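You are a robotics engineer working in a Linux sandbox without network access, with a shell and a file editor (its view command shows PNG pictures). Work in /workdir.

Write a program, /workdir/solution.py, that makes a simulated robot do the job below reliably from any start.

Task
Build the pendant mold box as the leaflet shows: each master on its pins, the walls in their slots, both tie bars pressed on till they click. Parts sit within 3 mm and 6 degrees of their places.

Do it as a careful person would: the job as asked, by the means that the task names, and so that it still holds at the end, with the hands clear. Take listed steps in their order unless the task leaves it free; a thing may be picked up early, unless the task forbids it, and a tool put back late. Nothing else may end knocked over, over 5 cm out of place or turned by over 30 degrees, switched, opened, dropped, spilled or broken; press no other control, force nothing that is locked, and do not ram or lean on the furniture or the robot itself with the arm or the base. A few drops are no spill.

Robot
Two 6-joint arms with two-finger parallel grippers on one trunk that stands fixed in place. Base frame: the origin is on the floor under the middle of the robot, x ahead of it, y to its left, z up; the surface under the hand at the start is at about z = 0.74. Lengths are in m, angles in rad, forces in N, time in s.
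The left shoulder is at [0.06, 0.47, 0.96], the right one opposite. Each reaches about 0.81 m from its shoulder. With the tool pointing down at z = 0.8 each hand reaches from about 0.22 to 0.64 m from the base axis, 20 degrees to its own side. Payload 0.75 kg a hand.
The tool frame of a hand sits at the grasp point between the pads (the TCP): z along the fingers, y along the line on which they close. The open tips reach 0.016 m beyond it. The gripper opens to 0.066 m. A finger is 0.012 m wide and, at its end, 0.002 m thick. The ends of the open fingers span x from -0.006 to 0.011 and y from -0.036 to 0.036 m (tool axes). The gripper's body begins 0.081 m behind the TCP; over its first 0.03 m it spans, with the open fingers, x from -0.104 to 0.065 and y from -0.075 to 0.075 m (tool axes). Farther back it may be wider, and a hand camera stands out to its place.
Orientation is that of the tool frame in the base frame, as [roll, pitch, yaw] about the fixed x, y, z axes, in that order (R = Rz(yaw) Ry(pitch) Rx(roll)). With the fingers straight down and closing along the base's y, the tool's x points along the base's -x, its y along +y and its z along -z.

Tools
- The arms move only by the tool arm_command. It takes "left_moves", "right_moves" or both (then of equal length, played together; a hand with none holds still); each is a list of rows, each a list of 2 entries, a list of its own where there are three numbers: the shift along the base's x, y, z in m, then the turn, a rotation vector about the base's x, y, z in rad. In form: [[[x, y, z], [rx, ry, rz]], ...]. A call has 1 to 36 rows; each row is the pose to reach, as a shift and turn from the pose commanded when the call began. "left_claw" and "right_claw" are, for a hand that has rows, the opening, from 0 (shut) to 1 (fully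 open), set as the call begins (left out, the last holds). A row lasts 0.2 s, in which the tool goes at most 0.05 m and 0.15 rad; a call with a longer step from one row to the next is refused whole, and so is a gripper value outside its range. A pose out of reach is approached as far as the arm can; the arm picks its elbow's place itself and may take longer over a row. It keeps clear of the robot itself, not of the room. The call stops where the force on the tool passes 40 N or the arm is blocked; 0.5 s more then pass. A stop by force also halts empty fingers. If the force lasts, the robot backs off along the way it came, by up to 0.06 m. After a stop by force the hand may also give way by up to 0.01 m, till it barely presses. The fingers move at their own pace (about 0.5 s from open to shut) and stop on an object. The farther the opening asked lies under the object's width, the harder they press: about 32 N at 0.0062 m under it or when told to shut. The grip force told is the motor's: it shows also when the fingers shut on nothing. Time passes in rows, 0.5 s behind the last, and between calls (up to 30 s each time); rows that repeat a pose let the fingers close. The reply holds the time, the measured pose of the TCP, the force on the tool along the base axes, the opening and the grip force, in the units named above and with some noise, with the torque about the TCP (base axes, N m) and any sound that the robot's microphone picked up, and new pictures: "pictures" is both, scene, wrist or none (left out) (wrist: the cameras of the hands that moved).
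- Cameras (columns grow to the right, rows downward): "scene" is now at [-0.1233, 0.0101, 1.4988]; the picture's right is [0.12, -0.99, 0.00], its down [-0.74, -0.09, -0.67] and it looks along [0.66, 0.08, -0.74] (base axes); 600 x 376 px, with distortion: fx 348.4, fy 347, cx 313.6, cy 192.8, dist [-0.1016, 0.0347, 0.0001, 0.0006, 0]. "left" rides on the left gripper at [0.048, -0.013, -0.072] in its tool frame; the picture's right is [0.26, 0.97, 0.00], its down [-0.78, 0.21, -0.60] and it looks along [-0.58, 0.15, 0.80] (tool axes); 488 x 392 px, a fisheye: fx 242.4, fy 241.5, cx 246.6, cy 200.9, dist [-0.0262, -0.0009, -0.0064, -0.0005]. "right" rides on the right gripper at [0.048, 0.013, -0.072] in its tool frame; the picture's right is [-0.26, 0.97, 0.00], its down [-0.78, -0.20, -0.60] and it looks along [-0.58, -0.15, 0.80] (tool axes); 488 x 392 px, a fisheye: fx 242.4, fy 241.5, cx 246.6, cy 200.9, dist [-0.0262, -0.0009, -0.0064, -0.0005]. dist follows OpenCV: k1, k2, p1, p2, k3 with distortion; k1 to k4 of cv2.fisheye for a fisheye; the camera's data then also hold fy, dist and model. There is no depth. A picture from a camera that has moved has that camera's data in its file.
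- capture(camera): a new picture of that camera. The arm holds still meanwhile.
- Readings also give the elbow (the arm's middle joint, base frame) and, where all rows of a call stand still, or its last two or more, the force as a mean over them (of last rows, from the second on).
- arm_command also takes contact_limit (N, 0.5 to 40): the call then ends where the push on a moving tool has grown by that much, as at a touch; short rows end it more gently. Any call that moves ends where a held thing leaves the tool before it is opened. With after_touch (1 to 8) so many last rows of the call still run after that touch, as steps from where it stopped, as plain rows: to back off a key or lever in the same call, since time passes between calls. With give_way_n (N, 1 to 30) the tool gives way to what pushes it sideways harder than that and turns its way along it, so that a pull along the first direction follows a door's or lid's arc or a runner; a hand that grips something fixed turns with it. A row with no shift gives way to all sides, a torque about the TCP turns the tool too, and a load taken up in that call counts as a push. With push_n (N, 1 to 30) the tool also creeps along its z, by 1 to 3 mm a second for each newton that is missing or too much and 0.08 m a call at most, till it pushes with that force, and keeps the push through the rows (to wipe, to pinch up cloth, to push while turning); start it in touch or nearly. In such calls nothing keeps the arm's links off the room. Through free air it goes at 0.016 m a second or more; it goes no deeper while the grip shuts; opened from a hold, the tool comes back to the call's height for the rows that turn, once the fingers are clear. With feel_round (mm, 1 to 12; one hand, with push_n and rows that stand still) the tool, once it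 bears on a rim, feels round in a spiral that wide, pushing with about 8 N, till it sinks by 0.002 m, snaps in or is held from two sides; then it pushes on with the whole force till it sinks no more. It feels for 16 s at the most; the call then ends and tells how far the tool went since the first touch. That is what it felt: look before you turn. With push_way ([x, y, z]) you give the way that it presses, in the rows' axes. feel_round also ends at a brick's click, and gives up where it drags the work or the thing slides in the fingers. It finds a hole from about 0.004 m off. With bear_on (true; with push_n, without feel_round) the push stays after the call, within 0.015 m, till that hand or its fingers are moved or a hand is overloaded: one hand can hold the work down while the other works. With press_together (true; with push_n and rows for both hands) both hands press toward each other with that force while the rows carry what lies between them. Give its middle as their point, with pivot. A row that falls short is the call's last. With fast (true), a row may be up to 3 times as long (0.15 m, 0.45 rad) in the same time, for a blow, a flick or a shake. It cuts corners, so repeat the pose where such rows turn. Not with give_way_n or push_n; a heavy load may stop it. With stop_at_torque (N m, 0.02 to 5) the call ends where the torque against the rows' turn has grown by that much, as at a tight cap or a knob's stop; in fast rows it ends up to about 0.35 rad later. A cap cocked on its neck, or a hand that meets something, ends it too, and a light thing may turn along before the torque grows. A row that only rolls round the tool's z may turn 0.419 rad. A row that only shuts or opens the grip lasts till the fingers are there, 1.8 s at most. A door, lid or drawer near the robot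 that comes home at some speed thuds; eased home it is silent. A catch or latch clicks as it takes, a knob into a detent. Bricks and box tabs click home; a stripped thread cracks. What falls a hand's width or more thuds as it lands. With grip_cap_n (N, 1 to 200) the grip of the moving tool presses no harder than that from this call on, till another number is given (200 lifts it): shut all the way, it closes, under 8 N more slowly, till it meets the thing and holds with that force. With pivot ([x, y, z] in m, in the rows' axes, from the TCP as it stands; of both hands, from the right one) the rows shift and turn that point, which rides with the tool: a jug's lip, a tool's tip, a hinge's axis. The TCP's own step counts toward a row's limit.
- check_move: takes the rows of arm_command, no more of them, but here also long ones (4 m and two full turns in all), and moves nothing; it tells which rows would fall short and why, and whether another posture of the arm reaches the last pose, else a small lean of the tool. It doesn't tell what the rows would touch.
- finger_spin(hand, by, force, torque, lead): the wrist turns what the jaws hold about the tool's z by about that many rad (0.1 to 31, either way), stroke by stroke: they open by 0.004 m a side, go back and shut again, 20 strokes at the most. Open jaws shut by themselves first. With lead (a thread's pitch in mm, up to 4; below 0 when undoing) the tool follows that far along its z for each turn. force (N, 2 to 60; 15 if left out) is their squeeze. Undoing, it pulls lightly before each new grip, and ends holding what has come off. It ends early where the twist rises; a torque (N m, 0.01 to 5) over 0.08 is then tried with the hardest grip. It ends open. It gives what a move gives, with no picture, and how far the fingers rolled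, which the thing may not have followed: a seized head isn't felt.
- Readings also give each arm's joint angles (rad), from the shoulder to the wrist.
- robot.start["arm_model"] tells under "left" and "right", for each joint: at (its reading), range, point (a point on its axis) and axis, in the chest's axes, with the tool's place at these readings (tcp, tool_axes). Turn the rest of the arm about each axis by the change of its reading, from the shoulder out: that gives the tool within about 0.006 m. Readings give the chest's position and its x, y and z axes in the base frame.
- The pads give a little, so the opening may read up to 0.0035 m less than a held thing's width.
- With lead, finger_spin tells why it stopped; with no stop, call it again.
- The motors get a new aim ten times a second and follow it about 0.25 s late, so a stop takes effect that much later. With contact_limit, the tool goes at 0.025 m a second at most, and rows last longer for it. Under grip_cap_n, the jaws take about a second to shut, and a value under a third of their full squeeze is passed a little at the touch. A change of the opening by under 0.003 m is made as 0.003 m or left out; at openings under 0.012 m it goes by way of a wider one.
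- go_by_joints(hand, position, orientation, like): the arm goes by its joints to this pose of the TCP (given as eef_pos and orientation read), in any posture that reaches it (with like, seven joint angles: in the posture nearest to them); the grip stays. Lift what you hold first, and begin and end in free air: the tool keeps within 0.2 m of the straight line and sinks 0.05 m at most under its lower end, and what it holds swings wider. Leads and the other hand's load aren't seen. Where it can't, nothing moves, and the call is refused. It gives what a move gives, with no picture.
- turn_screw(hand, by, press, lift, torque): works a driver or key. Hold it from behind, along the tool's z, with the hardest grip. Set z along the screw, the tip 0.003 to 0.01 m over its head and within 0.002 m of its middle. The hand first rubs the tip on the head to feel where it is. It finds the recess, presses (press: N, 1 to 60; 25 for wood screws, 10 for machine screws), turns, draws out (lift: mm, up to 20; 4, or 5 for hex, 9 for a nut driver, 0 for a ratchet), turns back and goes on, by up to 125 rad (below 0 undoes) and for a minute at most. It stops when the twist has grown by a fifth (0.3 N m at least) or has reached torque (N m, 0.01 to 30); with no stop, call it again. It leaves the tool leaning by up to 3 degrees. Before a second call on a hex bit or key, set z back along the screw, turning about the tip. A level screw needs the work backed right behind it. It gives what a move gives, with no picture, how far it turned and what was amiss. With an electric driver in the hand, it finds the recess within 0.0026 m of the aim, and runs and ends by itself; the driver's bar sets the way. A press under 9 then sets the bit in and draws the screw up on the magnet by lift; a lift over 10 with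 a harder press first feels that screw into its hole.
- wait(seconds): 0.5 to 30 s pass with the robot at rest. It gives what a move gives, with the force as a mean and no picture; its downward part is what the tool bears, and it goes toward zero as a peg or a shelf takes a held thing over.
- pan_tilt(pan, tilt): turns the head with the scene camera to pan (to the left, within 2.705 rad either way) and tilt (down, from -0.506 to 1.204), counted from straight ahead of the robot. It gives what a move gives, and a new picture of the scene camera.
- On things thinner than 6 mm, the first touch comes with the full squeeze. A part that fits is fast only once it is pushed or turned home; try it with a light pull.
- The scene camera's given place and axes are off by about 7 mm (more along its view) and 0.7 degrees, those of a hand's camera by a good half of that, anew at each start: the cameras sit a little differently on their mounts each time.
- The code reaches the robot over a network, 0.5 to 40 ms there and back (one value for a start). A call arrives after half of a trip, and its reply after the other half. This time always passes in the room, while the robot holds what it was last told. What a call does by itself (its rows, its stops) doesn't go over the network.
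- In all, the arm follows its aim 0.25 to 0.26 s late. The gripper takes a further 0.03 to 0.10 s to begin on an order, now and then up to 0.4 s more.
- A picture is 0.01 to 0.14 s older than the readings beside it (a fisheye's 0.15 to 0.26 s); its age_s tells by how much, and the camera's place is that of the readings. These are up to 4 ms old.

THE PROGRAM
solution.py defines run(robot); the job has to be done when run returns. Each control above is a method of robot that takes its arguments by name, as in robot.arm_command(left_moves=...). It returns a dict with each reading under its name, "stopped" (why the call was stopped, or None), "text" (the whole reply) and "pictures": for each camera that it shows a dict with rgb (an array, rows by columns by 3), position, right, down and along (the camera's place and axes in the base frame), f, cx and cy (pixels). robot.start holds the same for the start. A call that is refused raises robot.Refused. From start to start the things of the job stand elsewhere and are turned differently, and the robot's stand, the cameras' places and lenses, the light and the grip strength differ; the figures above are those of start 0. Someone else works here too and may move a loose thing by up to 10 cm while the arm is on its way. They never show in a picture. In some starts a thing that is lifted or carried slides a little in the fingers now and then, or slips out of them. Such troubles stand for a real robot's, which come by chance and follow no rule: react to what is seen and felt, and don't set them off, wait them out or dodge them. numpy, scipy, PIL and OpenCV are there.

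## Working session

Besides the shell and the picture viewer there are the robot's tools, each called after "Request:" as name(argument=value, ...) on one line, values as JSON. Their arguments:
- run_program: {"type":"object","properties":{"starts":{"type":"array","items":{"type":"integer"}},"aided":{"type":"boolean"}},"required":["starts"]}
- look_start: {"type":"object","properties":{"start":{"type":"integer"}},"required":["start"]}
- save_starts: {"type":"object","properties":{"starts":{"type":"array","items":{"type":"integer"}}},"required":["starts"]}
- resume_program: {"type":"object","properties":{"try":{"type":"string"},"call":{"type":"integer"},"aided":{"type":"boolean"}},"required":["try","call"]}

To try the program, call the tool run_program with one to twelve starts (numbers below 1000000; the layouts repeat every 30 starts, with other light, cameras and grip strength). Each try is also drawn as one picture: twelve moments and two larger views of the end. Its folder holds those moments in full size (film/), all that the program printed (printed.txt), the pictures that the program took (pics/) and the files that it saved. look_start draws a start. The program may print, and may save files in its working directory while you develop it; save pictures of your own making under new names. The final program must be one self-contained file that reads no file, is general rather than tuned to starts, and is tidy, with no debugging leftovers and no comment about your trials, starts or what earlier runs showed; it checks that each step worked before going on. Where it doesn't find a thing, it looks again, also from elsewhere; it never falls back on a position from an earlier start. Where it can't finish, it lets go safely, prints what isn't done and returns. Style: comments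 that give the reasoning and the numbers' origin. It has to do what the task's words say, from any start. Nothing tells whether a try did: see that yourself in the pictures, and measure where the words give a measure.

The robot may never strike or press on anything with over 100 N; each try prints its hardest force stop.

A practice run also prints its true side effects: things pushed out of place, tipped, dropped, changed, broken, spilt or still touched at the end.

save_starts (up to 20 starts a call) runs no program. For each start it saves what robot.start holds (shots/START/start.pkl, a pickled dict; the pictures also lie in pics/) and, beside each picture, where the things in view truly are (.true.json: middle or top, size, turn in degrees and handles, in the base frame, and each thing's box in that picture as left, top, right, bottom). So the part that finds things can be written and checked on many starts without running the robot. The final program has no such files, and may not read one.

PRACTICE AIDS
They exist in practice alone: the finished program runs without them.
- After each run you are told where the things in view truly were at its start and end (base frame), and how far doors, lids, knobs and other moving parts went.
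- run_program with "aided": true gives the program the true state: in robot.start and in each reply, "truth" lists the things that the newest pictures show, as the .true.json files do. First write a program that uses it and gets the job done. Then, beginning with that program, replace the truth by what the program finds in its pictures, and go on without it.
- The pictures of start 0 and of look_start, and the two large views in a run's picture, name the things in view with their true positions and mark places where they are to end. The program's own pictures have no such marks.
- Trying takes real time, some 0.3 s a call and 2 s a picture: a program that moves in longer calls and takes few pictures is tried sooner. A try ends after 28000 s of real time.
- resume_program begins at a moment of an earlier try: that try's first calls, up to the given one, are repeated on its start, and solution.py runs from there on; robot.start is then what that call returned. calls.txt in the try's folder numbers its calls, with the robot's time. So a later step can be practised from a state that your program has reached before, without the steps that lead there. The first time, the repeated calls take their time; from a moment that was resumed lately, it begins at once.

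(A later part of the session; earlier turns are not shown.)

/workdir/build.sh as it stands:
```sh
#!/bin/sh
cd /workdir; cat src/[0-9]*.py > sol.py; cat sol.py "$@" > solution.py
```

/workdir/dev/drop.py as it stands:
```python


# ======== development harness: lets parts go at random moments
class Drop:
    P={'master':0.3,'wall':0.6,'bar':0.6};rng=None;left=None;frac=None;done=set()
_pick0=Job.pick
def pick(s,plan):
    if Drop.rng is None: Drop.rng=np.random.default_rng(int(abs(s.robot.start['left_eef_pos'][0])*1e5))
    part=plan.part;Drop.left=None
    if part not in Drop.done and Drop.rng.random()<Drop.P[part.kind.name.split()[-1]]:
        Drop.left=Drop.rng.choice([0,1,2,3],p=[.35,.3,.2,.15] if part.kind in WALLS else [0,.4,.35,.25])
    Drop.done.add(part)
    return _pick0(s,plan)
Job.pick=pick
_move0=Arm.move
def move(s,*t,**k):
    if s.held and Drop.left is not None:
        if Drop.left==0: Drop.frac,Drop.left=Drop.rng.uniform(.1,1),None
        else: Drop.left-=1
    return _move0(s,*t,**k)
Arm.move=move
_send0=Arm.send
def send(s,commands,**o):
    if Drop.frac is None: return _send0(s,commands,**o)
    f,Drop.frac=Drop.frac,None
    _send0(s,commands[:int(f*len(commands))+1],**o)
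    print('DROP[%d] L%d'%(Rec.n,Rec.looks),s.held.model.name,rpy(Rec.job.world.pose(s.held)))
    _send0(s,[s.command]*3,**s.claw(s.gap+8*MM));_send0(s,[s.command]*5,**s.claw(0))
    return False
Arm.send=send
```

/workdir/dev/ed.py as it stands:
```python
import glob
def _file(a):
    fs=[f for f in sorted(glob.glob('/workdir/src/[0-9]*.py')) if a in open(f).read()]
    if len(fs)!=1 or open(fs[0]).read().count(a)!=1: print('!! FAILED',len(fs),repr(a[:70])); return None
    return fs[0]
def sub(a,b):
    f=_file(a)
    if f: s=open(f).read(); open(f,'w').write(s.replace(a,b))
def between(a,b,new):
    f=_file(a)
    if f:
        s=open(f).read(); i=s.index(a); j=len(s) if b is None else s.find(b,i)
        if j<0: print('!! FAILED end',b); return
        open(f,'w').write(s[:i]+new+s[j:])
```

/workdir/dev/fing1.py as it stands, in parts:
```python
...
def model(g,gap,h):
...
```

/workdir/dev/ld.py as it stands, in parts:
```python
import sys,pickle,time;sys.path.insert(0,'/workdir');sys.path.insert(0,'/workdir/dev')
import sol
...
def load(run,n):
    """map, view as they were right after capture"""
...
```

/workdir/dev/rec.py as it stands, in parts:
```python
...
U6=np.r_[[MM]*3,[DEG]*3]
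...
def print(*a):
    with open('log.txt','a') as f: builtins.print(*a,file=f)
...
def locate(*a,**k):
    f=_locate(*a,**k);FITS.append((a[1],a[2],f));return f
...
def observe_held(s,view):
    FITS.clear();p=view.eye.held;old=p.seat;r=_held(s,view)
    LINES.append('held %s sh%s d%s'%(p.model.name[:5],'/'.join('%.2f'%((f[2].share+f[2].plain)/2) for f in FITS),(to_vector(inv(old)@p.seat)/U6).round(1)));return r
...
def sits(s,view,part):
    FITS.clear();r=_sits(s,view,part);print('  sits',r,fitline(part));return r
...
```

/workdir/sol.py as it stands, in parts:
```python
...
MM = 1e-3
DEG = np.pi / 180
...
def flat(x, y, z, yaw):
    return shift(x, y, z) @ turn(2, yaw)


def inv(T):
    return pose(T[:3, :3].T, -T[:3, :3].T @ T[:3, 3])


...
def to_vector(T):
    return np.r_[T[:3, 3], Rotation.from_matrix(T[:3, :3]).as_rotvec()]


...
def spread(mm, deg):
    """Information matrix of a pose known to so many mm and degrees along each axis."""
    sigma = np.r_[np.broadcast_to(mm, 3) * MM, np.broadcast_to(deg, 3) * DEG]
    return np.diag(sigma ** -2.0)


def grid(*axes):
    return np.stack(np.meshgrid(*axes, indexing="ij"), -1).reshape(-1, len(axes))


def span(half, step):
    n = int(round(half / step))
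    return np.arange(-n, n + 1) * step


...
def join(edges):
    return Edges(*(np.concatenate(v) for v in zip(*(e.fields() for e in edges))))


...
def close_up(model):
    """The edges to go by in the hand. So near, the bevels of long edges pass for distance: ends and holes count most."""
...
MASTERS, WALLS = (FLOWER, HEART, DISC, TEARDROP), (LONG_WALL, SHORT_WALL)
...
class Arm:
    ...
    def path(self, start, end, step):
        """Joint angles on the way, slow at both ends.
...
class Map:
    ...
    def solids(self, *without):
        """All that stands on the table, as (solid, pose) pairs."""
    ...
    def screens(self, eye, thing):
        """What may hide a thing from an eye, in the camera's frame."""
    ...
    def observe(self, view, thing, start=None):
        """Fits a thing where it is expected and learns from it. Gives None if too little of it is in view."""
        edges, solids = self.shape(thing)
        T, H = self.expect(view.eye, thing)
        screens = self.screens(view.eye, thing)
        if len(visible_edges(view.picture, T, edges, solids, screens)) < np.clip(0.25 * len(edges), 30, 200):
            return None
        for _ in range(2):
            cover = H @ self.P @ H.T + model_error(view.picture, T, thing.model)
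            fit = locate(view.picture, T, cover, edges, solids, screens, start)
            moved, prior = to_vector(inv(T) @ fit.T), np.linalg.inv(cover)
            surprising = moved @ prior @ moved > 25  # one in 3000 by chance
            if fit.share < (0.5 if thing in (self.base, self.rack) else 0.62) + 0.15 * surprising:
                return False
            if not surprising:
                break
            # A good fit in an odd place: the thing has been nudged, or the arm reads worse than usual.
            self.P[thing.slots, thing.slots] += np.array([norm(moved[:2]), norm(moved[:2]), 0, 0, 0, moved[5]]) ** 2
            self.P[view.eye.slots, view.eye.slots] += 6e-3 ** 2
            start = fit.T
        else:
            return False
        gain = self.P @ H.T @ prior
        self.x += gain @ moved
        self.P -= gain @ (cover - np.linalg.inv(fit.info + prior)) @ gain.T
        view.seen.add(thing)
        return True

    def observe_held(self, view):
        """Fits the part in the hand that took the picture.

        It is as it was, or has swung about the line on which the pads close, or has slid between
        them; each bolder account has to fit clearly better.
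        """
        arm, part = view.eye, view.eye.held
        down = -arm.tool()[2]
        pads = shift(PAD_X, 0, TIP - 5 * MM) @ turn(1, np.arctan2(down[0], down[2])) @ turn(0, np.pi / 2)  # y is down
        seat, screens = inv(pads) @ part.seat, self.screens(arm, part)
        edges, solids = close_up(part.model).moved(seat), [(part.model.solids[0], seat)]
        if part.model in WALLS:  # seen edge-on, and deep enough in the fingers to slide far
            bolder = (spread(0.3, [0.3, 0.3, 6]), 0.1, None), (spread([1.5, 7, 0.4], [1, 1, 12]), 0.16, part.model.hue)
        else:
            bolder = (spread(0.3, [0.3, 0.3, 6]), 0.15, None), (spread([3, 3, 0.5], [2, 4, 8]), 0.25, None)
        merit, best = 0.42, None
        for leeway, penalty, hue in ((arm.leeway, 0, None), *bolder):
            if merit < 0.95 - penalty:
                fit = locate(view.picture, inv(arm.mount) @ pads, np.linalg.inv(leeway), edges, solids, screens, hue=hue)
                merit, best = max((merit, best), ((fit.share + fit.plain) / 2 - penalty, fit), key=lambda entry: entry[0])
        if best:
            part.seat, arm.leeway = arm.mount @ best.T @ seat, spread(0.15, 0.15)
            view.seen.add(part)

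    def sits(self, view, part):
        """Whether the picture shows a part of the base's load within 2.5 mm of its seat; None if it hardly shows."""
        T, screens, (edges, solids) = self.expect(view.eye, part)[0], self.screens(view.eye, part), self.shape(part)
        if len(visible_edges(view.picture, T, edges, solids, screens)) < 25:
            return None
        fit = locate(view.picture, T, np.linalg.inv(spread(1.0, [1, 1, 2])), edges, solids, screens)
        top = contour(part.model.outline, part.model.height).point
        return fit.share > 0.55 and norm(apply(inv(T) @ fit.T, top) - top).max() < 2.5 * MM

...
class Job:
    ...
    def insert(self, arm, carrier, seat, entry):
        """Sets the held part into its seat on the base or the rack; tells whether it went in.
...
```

View /workdir/v/a.png

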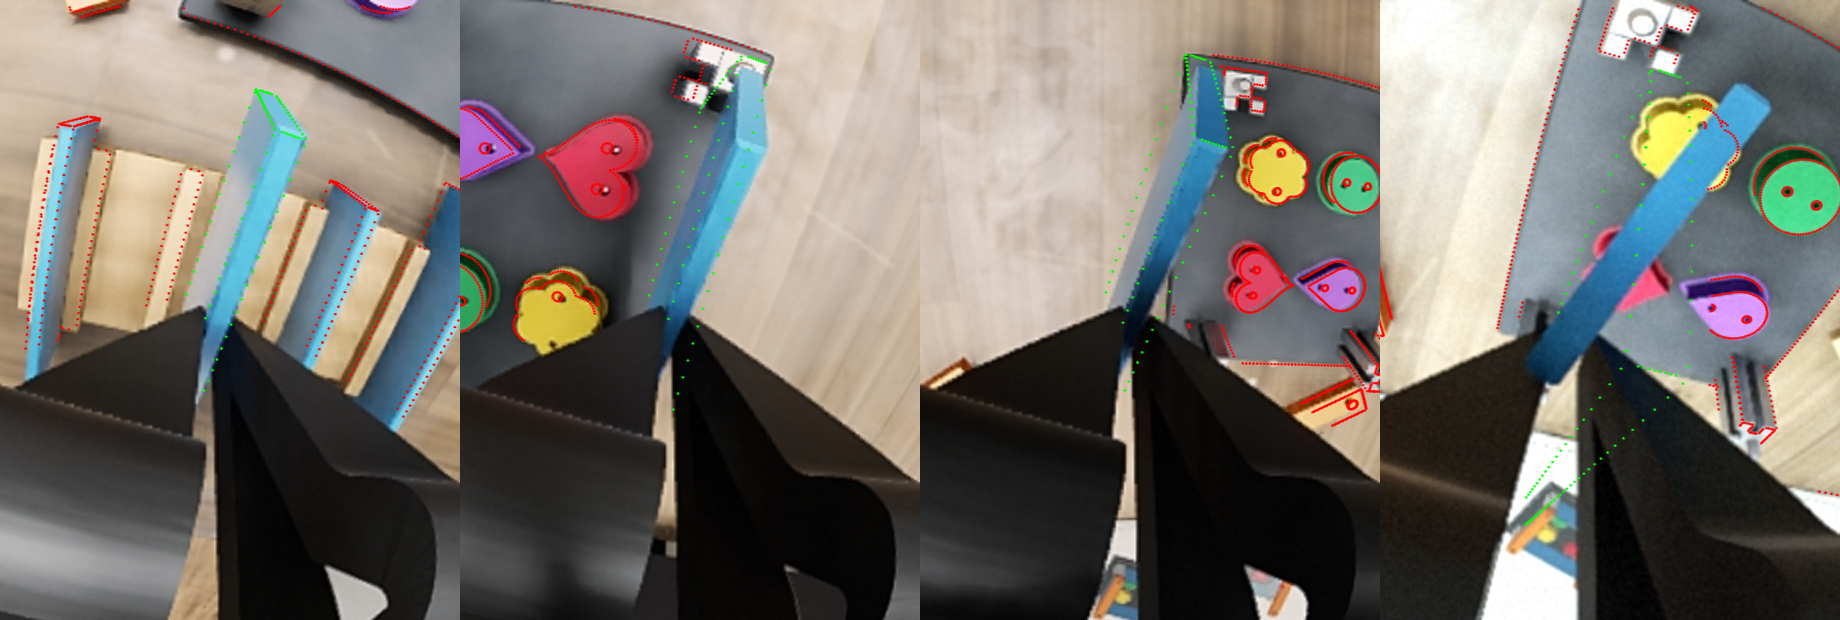

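```bash
cd /workdir && cat dev/t25.py && cat > /tmp/e5.py <<'E'
import sys;sys.path.insert(0,'/workdir/dev')
from ed import *
between('''        seat, screens = inv(pads) @ part.seat, self.screens(arm, part)''','''    def sits(self''','''        screens, still, swinging = self.screens(arm, part), np.eye(4), spread(0.3, [0.3, 0.3, 6])
        if part.model in WALLS:  # seen edge-on, and deep enough in the fingers to slide far
            bolder = [(still, swinging, 0.1, None)] + [
                (flat(0, slide, 0, swing), spread([2.5, 3, 0.5], [1, 1, 4]), 0.16, part.model.hue)
                for slide, swing in grid([6 * MM, 17 * MM], span(14 * DEG, 14 * DEG))]
        else:
            bolder = [(still, swinging, 0.15, None), (still, spread([3, 3, 0.5], [2, 4, 8]), 0.25, None)]
        merit, best = 0.42, None
        for moved, leeway, penalty, hue in [(still, arm.leeway, 0, None)] + bolder:
            if merit < 0.95 - penalty:
                seat = moved @ inv(pads) @ part.seat
                fit = locate(view.picture, inv(arm.mount) @ pads, np.linalg.inv(leeway), close_up(part.model).moved(seat),
                             [(part.model.solids[0], seat)], screens, hue=hue)
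                if (fit.share + fit.plain) / 2 - penalty > merit:
                    merit, best = (fit.share + fit.plain) / 2 - penalty, arm.mount @ fit.T @ seat
        if best is not None:
            part.seat, arm.leeway = best, spread(0.15, 0.15)
            view.seen.add(part)

''')
sub("np.clip(0.25 * len(edges), 30, 200)","np.clip(0.2 * len(edges), 30, 200)")
E
python3 /tmp/e5.py; ./build.sh dev/rec.py dev/drop.py
cat > dev/t44.py <<'E'
# replay of wall in-hand tracking, chained; prints only looks where the seat changes a lot or the fit is poor
from ld import *
import re,glob
F=[];_l=sol.locate
def loc(*a,**k): f=_l(*a,**k);F.append((f.share+f.plain)/2);return f
sol.locate=loc
for run in sys.argv[1:]:
    run=run.split('/')[-1];seat=None;out=[];N=0
    for l in open('/workdir/runs/%s/log.txt'%run):
        if l.startswith(('PICK','SALVAGE')): seat=None
        g=re.match(r'  L(\d+).*held (long|short) +sh(\S+) d(\[.*?\])',l)
        if not g: continue
        m,v=load(run,int(g[1]));p=v.eye.held;N+=1
        if seat is not None: p.seat=seat
        old=p.seat;F.clear();m.observe_held(v);seat=p.seat;d=to_vector(inv(old)@seat)/U6
        rec=np.array(g[4][1:-1].split(),float)
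        if p not in v.seen or np.abs(d-rec).max()>1 or np.abs(d).max()>4: out.append('   L%s %s %s d%s was %s'%(g[1],'ok' if p in v.seen else 'UNSEEN','/'.join('%.0f'%(100*f) for f in F),d.round(1),rec))
    print(run,N);print('\n'.join(out)) if out else 0
E
cd dev; (python3 t44.py 022_start16 020_start23 020_start25 020_start41 021_start25 021_start41 021_start100 021_start101 > /tmp/o1 2>&1 &  python3 t44.py 021_start10{2,3,4,5,7,8} 021_start27 >/tmp/o2 2>&1; wait; cat /tmp/o1 /tmp/o2 | cut -c1-170)
```

```text
# replay in-hand tracking
import sys,re,glob;sys.path.insert(0,'/workdir/dev')
from ld import *
from t22 import seat_of
import collections
FITS=[];_l=sol.locate
def loc(*a,**k): f=_l(*a,**k);FITS.append(f);return f
sol.locate=loc
def pick_doubt(model): return spread(2,[2,5,1]) if model in MASTERS else spread([1.5,1.2,1],[1,1.5,.2])
S=collections.defaultdict(list)
for f in sorted(glob.glob('/workdir/runs/%s*/log.txt'%sys.argv[1])):
    run=f.split('/')[-2];seat=None
    for l in open(f):
        if l.startswith('PICK'):
            if seat is not None and kind in sys.argv[2]: print(run[4:],kind,line)
            seat=None;line='';kind=l.split()[2]
        g=re.match(r'  L(\d+)\[.*held',l)
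        if g and kind in sys.argv[2]:
            m,v=load(run,int(g.group(1)));arm=v.eye;part=arm.held
            if part.model in WALLS and seat is not None and m.pose(part)[2,3]<.765 and abs(m.pose(part)[2,3]-.756)<.01 and line.count('.')>4: part.seat=seat;continue
            if seat is None: seat,doubt=part.seat,pick_doubt(part.model)
            part.seat,arm.leeway=seat,doubt;FITS.clear();m.observe_held(v)
            d=to_vector(inv(seat)@part.seat)/U6;big=np.abs(d[[0,2,4]]).max()>.7
            if big or not line: line+=' L%s(%s)[%.1f %.1f %.1f]'%(g.group(1),'/'.join('%.0f'%(100*x.share) for x in FITS),*d[[0,2,4]])
            else: line+='.' if max(x.share for x in FITS)>.7 else '?'
            seat,doubt=part.seat,arm.leeway
        g=re.match(r'  borne\[(\d+)\] \[(.*?)\]',l)
        if g and kind in sys.argv[2]:
            old=np.array([float(x) for x in g.group(2).split()])
            if old[2]<11 and kind not in 'long short':
                m.observe(v,m.base);new=to_vector(inv(m.pose(m.base)@seat_of(m,part))@m.pose(part))/U6;line+=' B[%.1f %.1f %.1f %.1f]'%tuple(new[[0,1,2,4]]);S[kind].append(new)
    if seat is not None and kind in sys.argv[2]: print(run[4:],kind,line)
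for k,v in S.items(): print(k,len(v),np.mean(v,0).round(1),np.std(v,0).round(1))
022_start16 16
   L58 ok 52/14/82/63/28/84/82/37 d[  4.7   0.3 -21.2  -0.1 -10.1  -0.9] was [ 5.2  1.1  0.1 -0.4  0.   0.1]
   L59 ok 40/53/58/61/56/62/63/62 d[ 10.   -1.9 -14.9  -1.1 -12.5   0.2] was [ 0.  0.  0.  0. -0.  0.]
   L61 ok 64/66/84/87/64/38/65/44 d[-1.3 -2.5 -3.8 -1.7 -0.3  0.8] was [ 0.  0.  0.  0. -0.  0.]
   L71 ok 27/62/70/85/90/51/77/69 d[ 0.5  0.1 -8.5 -0.2  3.6  0.3] was [-0.5 -0.1 -5.7  0.   1.  -0. ]
020_start23 4
   L46 UNSEEN 24/31/45/41/37/45/42/39 d[ 0.  0.  0. -0. -0.  0.] was [ 0.  0.  0. -0. -0.  0.]
   L47 UNSEEN 17/39/43/39/34/35/45/43 d[ 0.  0.  0. -0. -0.  0.] was [ 0.  0.  0. -0. -0.  0.]
   L48 UNSEEN 14/22/45/43/40/36/48/50 d[ 0.  0.  0. -0. -0.  0.] was [ 5.6 -0.8  0.9 -1.8  8.9  1. ]
020_start25 62
   L44 ok 43/34/83/59/42/89/61/57 d[  5.5   0.  -17.7   0.1 -14.2  -0.7] was [-4.6 -0.4  2.7  0.2 -0.1  0.4]
   L45 ok 42/80/70/74/46/54/71/42 d[ 3.1 -0.1 -2.2 -0.1 -4.2  0.2] was [ 3.9 -0.8 -4.6 -2.9 -6.8 -1.1]
   L47 ok 47/73/73/75/55/46/68/43 d[ 0.9  0.1 -0.6  0.  -1.4  0.4] was [-0.4  0.2  0.3 -0.1  0.6  0.3]
   L52 ok 52/92 d[ 1.4 -0.1 -1.   0.1 -2.1  0.1] was [ 1.8  0.1 -1.8  0.1 -3.7 -0.1]
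   L60 ok 61/64/74/79/66/53/55/33 d[ 1.3 -1.2 -1.3 -0.6 -2.2  0.7] was [ 0. -0. -0. -0. -0. -0.]
   L63 ok 73/77/73/81/90/53/65/45 d[-1.7  0.3  0.7 -0.1  1.7 -0.8] was [ 0.  -0.1 -0.  -0.  -0.  -0.1]
   L65 ok 53/76/68/77/63/47/63/29 d[ 1.7 -0.  -1.2 -0.  -2.4 -0.3] was [ 0.3 -0.2 -0.3 -0.1 -0.5 -0.3]
   L74 ok 52/79/88/80/74/41/43/31 d[ 3.2 -0.5 -4.5  0.2 -6.   0.1] was [ 0.4 -0.2 -0.4 -0.1 -0.7 -0.2]
   L76 ok 57/88/80/77/65/42/57/30 d[-0.2  0.5  0.1  0.1  0.   0.1] was [ 2.2  0.2 -2.4 -0.1 -4.7 -0. ]
   L78 ok 69/90 d[ 1.3  0.1 -1.   0.  -1.8 -0.1] was [ 0.  -0.   0.1 -0.  -0.2 -0. ]
   L81 ok 39/75/80/72/33/64/30/13 d[ 3.6 -0.1 -2.6 -0.2 -4.8 -0.2] was [ 4.2  0.3 -4.1 -0.  -8.3 -0.5]
   L82 ok 4/62/82/63/23/45/58/13 d[ 5.5  0.6 -3.1  0.2 -9.3 -0.9] was [ 3.5  0.  -3.4 -0.  -6.9 -0.6]
   L83 ok 37/68/81/67/40/42/73/27 d[  8.9   0.4 -11.    0.8 -12.    0.2] was [ 3.6  0.2 -3.5 -0.  -7.2 -0.5]
   L84 ok 35/71/69/74/58/57/74/48 d[ 4.2 -0.2 -3.  -0.1 -5.2  0.1] was [ 2.8  0.1 -2.8 -0.  -5.7 -0.3]
   L86 ok 52/53/50/69/71/49/66/62 d[-3.  -1.  -5.3 -0.8  3.3  0.3] was [  8.1   0.8 -10.5   1.8 -12.5   0.6]
   L87 ok 28/59/53/43/53/48/70/53 d[  4.9   0.6 -14.3   0.4  -4.5  -0.3] was [ 0.1 -0.1 -0.  -0.  -0.  -0.1]
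   L88 ok 33/41/39/31/64/21/23/21 d[-7.8  0.2  9.   0.2  8.5  0.1] was [-1.6  1.3 -2.9  1.8  1.6 -0.3]
   L89 ok 31/44/48/68/67/31/18/39 d[ 2.5  0.8 -0.8  0.8 -2.5 -0.1] was [-0.   0.  -0.   0.   0.  -0.1]
   L90 ok 52/67/40/51/77/60/26/49 d[-5.2 -0.6  7.4 -0.3  6.6  0.5] was [-1.5  0.   1.2  0.1  2.3  0.3]
   L91 ok 72/69/43/36/65/33/33/42 d[ 0.  -0.  -0.1 -0.   0.  -0. ] was [-1.1 -0.2  1.  -0.1  1.9 -0. ]
   L95 ok 47/60/56/64/68/49/67/51 d[-9.3 -0.8  5.9 -0.8 10.2 -0.2] was [-0.   0.   0.   0.   0.   0.1]
   L96 ok 35/45/51/65/39/32/57/41 d[ 1.  -0.3 -0.7 -0.4 -2.7 -0.1] was [-0. -0. -0. -0.  0. -0.]
   L97 ok 32/43/69/45/43/49/42/41 d[ 11.    1.6 -11.5   1.2 -11.    0. ] was [-0.8 -0.1  0.7  0.1  1.3  0.2]
   L98 ok 32/51/59/62/52/34/33/48 d[ 2.3  0.6 -1.   0.6 -2.2 -0.1] was [ 0.  -0.  -0.  -0.  -0.  -0.1]
   L99 ok 42/56/40/67/60/32/31/37 d[ 1.1  0.5 -3.   0.5 -1.3 -0.1] was [-0.  0.  0.  0.  0. -0.]
   L100 ok 33/38/42/63/43/38/37/50 d[ 3.3  1.  -1.   0.8 -3.2 -0.2] was [ 0.  0. -0. -0. -0. -0.]
   L101 ok 43/47/46/60/63/53/44/14 d[-6.4 -1.   6.1 -0.9  6.9 -0.1] was [-0.   0.   0.  -0.   0.  -0.1]
   L102 ok 31/65/64/58/56/47/41/49 d[ 4.2  0.2 -2.3  0.1 -3.9  0.2] was [ 0.   0.  -0.  -0.  -0.  -0.1]
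   L103 ok 41/54/43/73/44/57/45/36 d[ 3.1  0.7 -0.1  0.5 -3.5  0.1] was [-0.   0.1  0.   0.   0.   0.1]
   L104 ok 38/57/41/60/74/44/55/26 d[-6.6 -0.4  5.2 -0.6  7.5 -0.5] was [ 0. -0. -0. -0. -0. -0.]
   L105 ok 41/58/50/57/42/59/54/49 d[ 8.9  0.3 -4.5  0.2 -8.3  0.5] was [-0.  0.  0. -0.  0. -0.]
020_start41 16
021_start25 23
   L56 ok 55/70/76/87/41/51/42/46 d[ 1.2 -0.3 -4.   0.3 -2.9  0.3] was [ 1.2 -0.  -1.8  0.1 -2.9  0.3]
   L63 ok 38/73/90/92/62/73/84/68 d[ 0.6  0.  -5.4  0.2  0.6 -0.6] was [ 0.4 -0.1 -4.8  0.3  0.4 -0.6]
021_start41 20
   L60 ok 70/75/76/86/76/60/52/52 d[-0. -0. -0.  0.  0. -0.] was [-1.8  0.4 -0.8  0.4  1.3  0.1]
021_start100 24
   L87 ok 52/59/86/90/61/68/90/53 d[ 0.6 -0.3 -5.8 -0.5 -1.4  0.1] was [ 1.1 -0.2 -4.8 -0.4 -2.7 -0. ]
021_start101 33
021_start102 22
   L69 ok 42/55/84/86/75/82/83/77 d[ 3.7  0.1 -8.6 -0.1 -2.5 -0.1] was [ 2.   0.  -9.8  0.  -2.9  0. ]
   L70 ok 59/78/78/84/81/85/76/70 d[ 1.2  0.   0.7 -0.1  0.2 -0.1] was [-0.1 -0.  -0.  -0.  -0.   0. ]
021_start103 21
   L54 ok 51/26/82/59/42/95/52/42 d[  8.3   0.4 -21.8   0.2 -17.2  -0.5] was [  8.2   0.4 -18.8  -0.  -16.5  -0.3]
   L71 ok 69/71/66/85/78/50/86/72 d[-0.9 -1.1 -9.5 -0.1 -1.  -0.4] was [ 0.1 -0.  -0.  -0.  -0.1 -0. ]
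   L72 ok 79/83 d[-0.  -0.1  0.  -0.  -0.   0. ] was [-0.  -0.4 -1.8 -0.6 -0.4 -0.3]
021_start104 20
   L47 ok 55/70/68/75/77/38/57/48 d[-2.1  0.1 -0.5  0.   2.4 -0.9] was [-0.6  0.1  0.6  0.1  1.2 -0.3]
021_start105 24
   L89 ok 74/74/83/91/72/58/52/47 d[ 1.  -0.7 -2.5 -0.4 -1.7 -0. ] was [ 0.2 -0.1  0.   0.   0.  -0.1]
021_start107 20
021_start108 22
021_start27 32
   L77 ok 69/72/72/90/86/62/54/72 d[-0.3  0.8 -3.1  0.3 -0.3 -0. ] was [0. 0. 0. 0. 0. 0.]
   L83 ok 84/83 d[ 0. -0. -0.  0.  0. -0.] was [ 1.5  0.1  0.1  0.1 -3.3 -0.3]
   L84 ok 87 d[-0.2 -0.  -0.   0.  -0.1  0. ] was [-0.9  0.1 -0.7  0.1  3.1  0.3]
   L85 ok 77/83/69/82/72/46/55/47 d[ 0.  0. -0.  0.  0.  0.] was [ 1.1  0.   0.1  0.  -2.6 -0.2]
   L86 ok 84/88 d[-0.2 -0.  -0.   0.  -0.1 -0.1] was [-1.5 -0.  -0.   0.   2.9 -0. ]
   L89 ok 64/73/61/83/71/49/46/69 d[ 3.6  0.4 -2.4 -0.  -5.3  0. ] was [ 3.3 -0.   2.6  0.2 -4.2  0.3]
```

```bash
cd /workdir && ls && wc -l src/*.py && cat build.sh && cat dev/drop.py && cat dev/rec.py
```

```text
build.sh
dev
lay.py
pics
runs
shots
sol.py
solution.py
src
src_021
start0
v
   120 src/0_head.py
   124 src/1_models.py
   178 src/1b_parts.py
   280 src/2_vision.py
   221 src/3_arm.py
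   308 src/4_map.py
   425 src/5_plan.py
   457 src/6_job.py
  2113 total
#!/bin/sh
cd /workdir; cat src/[0-9]*.py > sol.py; cat sol.py "$@" > solution.py


# ======== development harness: lets parts go at random moments
class Drop:
    P={'master':0.3,'wall':0.6,'bar':0.6};rng=None;left=None;frac=None;done=set()
_pick0=Job.pick
def pick(s,plan):
    if Drop.rng is None: Drop.rng=np.random.default_rng(int(abs(s.robot.start['left_eef_pos'][0])*1e5))
    part=plan.part;Drop.left=None
    if part not in Drop.done and Drop.rng.random()<Drop.P[part.kind.name.split()[-1]]:
        Drop.left=Drop.rng.choice([0,1,2,3],p=[.35,.3,.2,.15] if part.kind in WALLS else [0,.4,.35,.25])
    Drop.done.add(part)
    return _pick0(s,plan)
Job.pick=pick
_move0=Arm.move
def move(s,*t,**k):
    if s.held and Drop.left is not None:
        if Drop.left==0: Drop.frac,Drop.left=Drop.rng.uniform(.1,1),None
        else: Drop.left-=1
    return _move0(s,*t,**k)
Arm.move=move
_send0=Arm.send
def send(s,commands,**o):
    if Drop.frac is None: return _send0(s,commands,**o)
    f,Drop.frac=Drop.frac,None
    _send0(s,commands[:int(f*len(commands))+1],**o)
    print('DROP[%d] L%d'%(Rec.n,Rec.looks),s.held.model.name,rpy(Rec.job.world.pose(s.held)))
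    _send0(s,[s.command]*3,**s.claw(s.gap+8*MM));_send0(s,[s.command]*5,**s.claw(0))
    return False
Arm.send=send


# ======== development recorder
import pickle,time,traceback,copy,io
np.set_printoptions(linewidth=200,suppress=True)
U6=np.r_[[MM]*3,[DEG]*3]
import sys,types,builtins
_m=types.ModuleType('sol')
for _k,_v in list(globals().items()):
    if isinstance(_v,type) and _v.__module__==__name__: _v.__module__='sol';setattr(_m,_k,_v)
sys.modules['sol']=_m
def print(*a):
    with open('log.txt','a') as f: builtins.print(*a,file=f)
class Rec:
    n=0;job=None;looks=0;last=''
class Proxy:
    def __init__(s,r): s.__dict__['r']=r
    def __getattr__(s,k):
        v=getattr(s.r,k)
        if k in('start','Refused'): return v
        def call(**kw):
            Rec.n+=1;rep=v(**kw)
            if k=='arm_command':
                Rec.last=rep['text']
                extra=[l for l in rep['text'].split('\n') if not l.startswith(('time','left_','right_','chest','head pan','left joints','right joints','stops so far'))]
                extra=[l for l in extra if l!='stopped=None']
                if extra or rep['stopped']: print('   [%d] %s | %s'%(Rec.n,' / '.join(extra)[:400],'S' if rep['stopped'] else '-'))
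            return rep
        return call
def overlay(m,view,sc=2):
    P=view.picture;im=cv2.resize(P.rgb[...,::-1],None,fx=sc,fy=sc,interpolation=cv2.INTER_CUBIC)
    for t in [t for t in m.loose() if t.known]+([view.eye.held] if view.eye.held else []):
        e,s=m.shape(t)
        if not len(e): continue
        T=inv(view.eye.camera())@m.pose(t);e=visible_edges(P,T,e,s,m.screens(view.eye,t))
        for u in P.project(apply(T,e.point)): cv2.circle(im,tuple(int(v) for v in np.round((u*sc+(sc-1)/2)*8)),5,(0,255,0) if t in view.seen else (0,0,255),-1,cv2.LINE_AA,3)
    return im
class Pk(pickle.Pickler):
    def persistent_id(s,o):
        if isinstance(o,Proxy): return 'robot'
        if isinstance(o,Model): return o.name
def dump(o,name):
    with open(name,'wb') as f: Pk(f).dump(o)
FITS=[]
_locate=locate
def locate(*a,**k):
    f=_locate(*a,**k);FITS.append((a[1],a[2],f));return f
def fitline(thing):
    if not FITS: return ''
    T,C,f=FITS[-1];d=to_vector(inv(T)@f.T)
    return '%s sh%.2f m%.0f d%s'%(thing.model.name[:5],f.share,d@np.linalg.inv(C)@d,(d/U6).round(1))
LINES=[]
_obs=Map.observe
def observe(s,view,thing,*a):
    FITS.clear();r=_obs(s,view,thing,*a)
    if r is False or r and (thing is s.base and view.eye.held or a): LINES.append(('LOST ' if r is False else 'found ' if a else '')+fitline(thing))
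    return r
Map.observe=observe
_held=Map.observe_held
def observe_held(s,view):
    FITS.clear();p=view.eye.held;old=p.seat;r=_held(s,view)
    LINES.append('held %s sh%s d%s'%(p.model.name[:5],'/'.join('%.2f'%((f[2].share+f[2].plain)/2) for f in FITS),(to_vector(inv(old)@p.seat)/U6).round(1)));return r
Map.observe_held=observe_held
_cap=Map.capture
def capture(s,eye):
    v=_cap(s,eye);Rec.looks+=1
    if SAVE:
        g=[(a,a.glances) for a in(s.left,s.right)]
        for a,_ in g: a.glances=[0]*5
        P=copy.copy(v.picture);P.smooth=None;P.blocked=None;P.rgb=cv2.imencode('.png',P.rgb)[1]
        dump((s,eye,P),'look%03d.pkl'%Rec.looks)
        for a,x in g: a.glances=x
    return v
Map.capture=capture
_look=Map.look
def look(s,eye,*a):
    LINES.clear();t0=time.process_time();v=_look(s,eye,*a)
    print('  L%d[%d] %s %.1fs seen:%s | %s'%(Rec.looks,Rec.n,eye.name[0],time.process_time()-t0,','.join(sorted(t.model.name[:2] for t in v.seen)),' | '.join(LINES)))
    if SAVE: cv2.imwrite('look%03d.jpg'%Rec.looks,overlay(s,v),[cv2.IMWRITE_JPEG_QUALITY,88])
    return v
Map.look=look
def trace(tag,arm,d=None,lag=0):
    if d is None: d=change(arm.reading,arm.command)
    print('  %s[%d] %s lag%.1f F%s gap%.1f'%(tag,Rec.n,(d/U6).round(1),lag*1000,arm.force.round(0),arm.gap*1000))
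_latch=Job.latch
def latch(s,bar): print('LATCH[%d]'%Rec.n);return _latch(s,bar)
Job.latch=latch
def wrapstep(name):
    f=getattr(Job,name)
    def g(s,plan,*a,**k):
        if isinstance(plan,Arm): print('%s[%d] %s %s'%(name.upper(),Rec.n,plan.name,plan.held.model.name))
        else: print('%s[%d] %s %s at %s merit %.1f lean %.0f width %.0f'%('SALVAGE' if plan.part.askew or plan.part.model is not plan.part.kind else name.upper(),Rec.n,plan.arm.name,plan.part.model.name,s.world.pose(plan.part)[:2,3].round(3),plan.merit,np.arccos(-plan.grasp[2,2])/DEG,plan.width*1000))
        return f(s,plan,*a,**k)
    setattr(Job,name,g)
for _n in('pick','insert','set_down','drag','deliver'): wrapstep(_n)
_survey=Job.survey
def survey(s): print('SURVEY[%d]'%Rec.n,[t.model.name for t in s.world.missing()][:4]);return _survey(s)
Job.survey=survey
_sits=Map.sits
def sits(s,view,part):
    FITS.clear();r=_sits(s,view,part);print('  sits',r,fitline(part));return r
Map.sits=sits
def rpy(T): return '%s rpy%s'%((T[:3,3]*1000).round(0),Rotation.from_matrix(T[:3,:3]).as_euler('xyz',True).round(0))
_fs=Map.find_stray
def find_stray(s,view,part):
    LINES.clear();t0=time.process_time();_fs(s,view,part)
    print('STRAY L%d %.0fs'%(Rec.looks,time.process_time()-t0),part.model.name,rpy(s.pose(part)) if part.known else 'none',' | '.join(LINES))
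    if SAVE and part.known: cv2.imwrite('look%03d.jpg'%Rec.looks,overlay(s,view),[cv2.IMWRITE_JPEG_QUALITY,88])
Map.find_stray=find_stray
_hunt=Job.hunt
def hunt(s,t): print('HUNT[%d]'%Rec.n,t.model.name,t.spot.round(3));_hunt(s,t);print('HUNTED L%d'%Rec.looks,t.model.name,t.known and rpy(s.world.pose(t)),t.askew)
Job.hunt=hunt
_ho=Job.hand_over
def hand_over(s,giver,plan,up): print('HANDOVER[%d] L%d'%(Rec.n,Rec.looks),giver.name,'merit %.1f'%plan.merit,rpy(plan.goal),'grip',(inv(plan.part.seat)[:3,3]*1000).round(0),(plan.grasp[:3,3]*1000).round(0));_ho(s,giver,plan,up)
Job.hand_over=hand_over
CALLS=[]
_read=Arm.read
def read(s,rep): _read(s,rep);s.torque=np.array(rep[s.name+'_wrist_torque'])
Arm.read=read
_send=Arm.send
def send(s,commands,**o):
    r=_send(s,commands,**o);CALLS.append((Rec.n,s.name,r,s.command,s.reading,s.force,s.torque,s.sag,s.band,s.gap,o));return r
Arm.send=send
_init=Job.__init__
def init(s,robot): Rec.job=s;_init(s,robot)
Job.__init__=init
_tinit=Trouble.__init__
def tinit(s,*a): print('TROUBLE[%d]'%Rec.n,*a);_tinit(s,*a)
Trouble.__init__=tinit
SAVE=True
_run=run
def run(robot):
    t0=time.time()
    try: _run(Proxy(robot))
    except Exception: print(traceback.format_exc()[-1500:]);builtins.print(traceback.format_exc()[-200:])
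    pickle.dump(CALLS,open('calls.pkl','wb'))
    builtins.print('END placed',10-len(Rec.job.todo()),'latched',len(Rec.job.latched),'calls',Rec.n,'looks',Rec.looks,'real %.0fs cpu %.0fs'%(time.time()-t0,time.process_time()))
```

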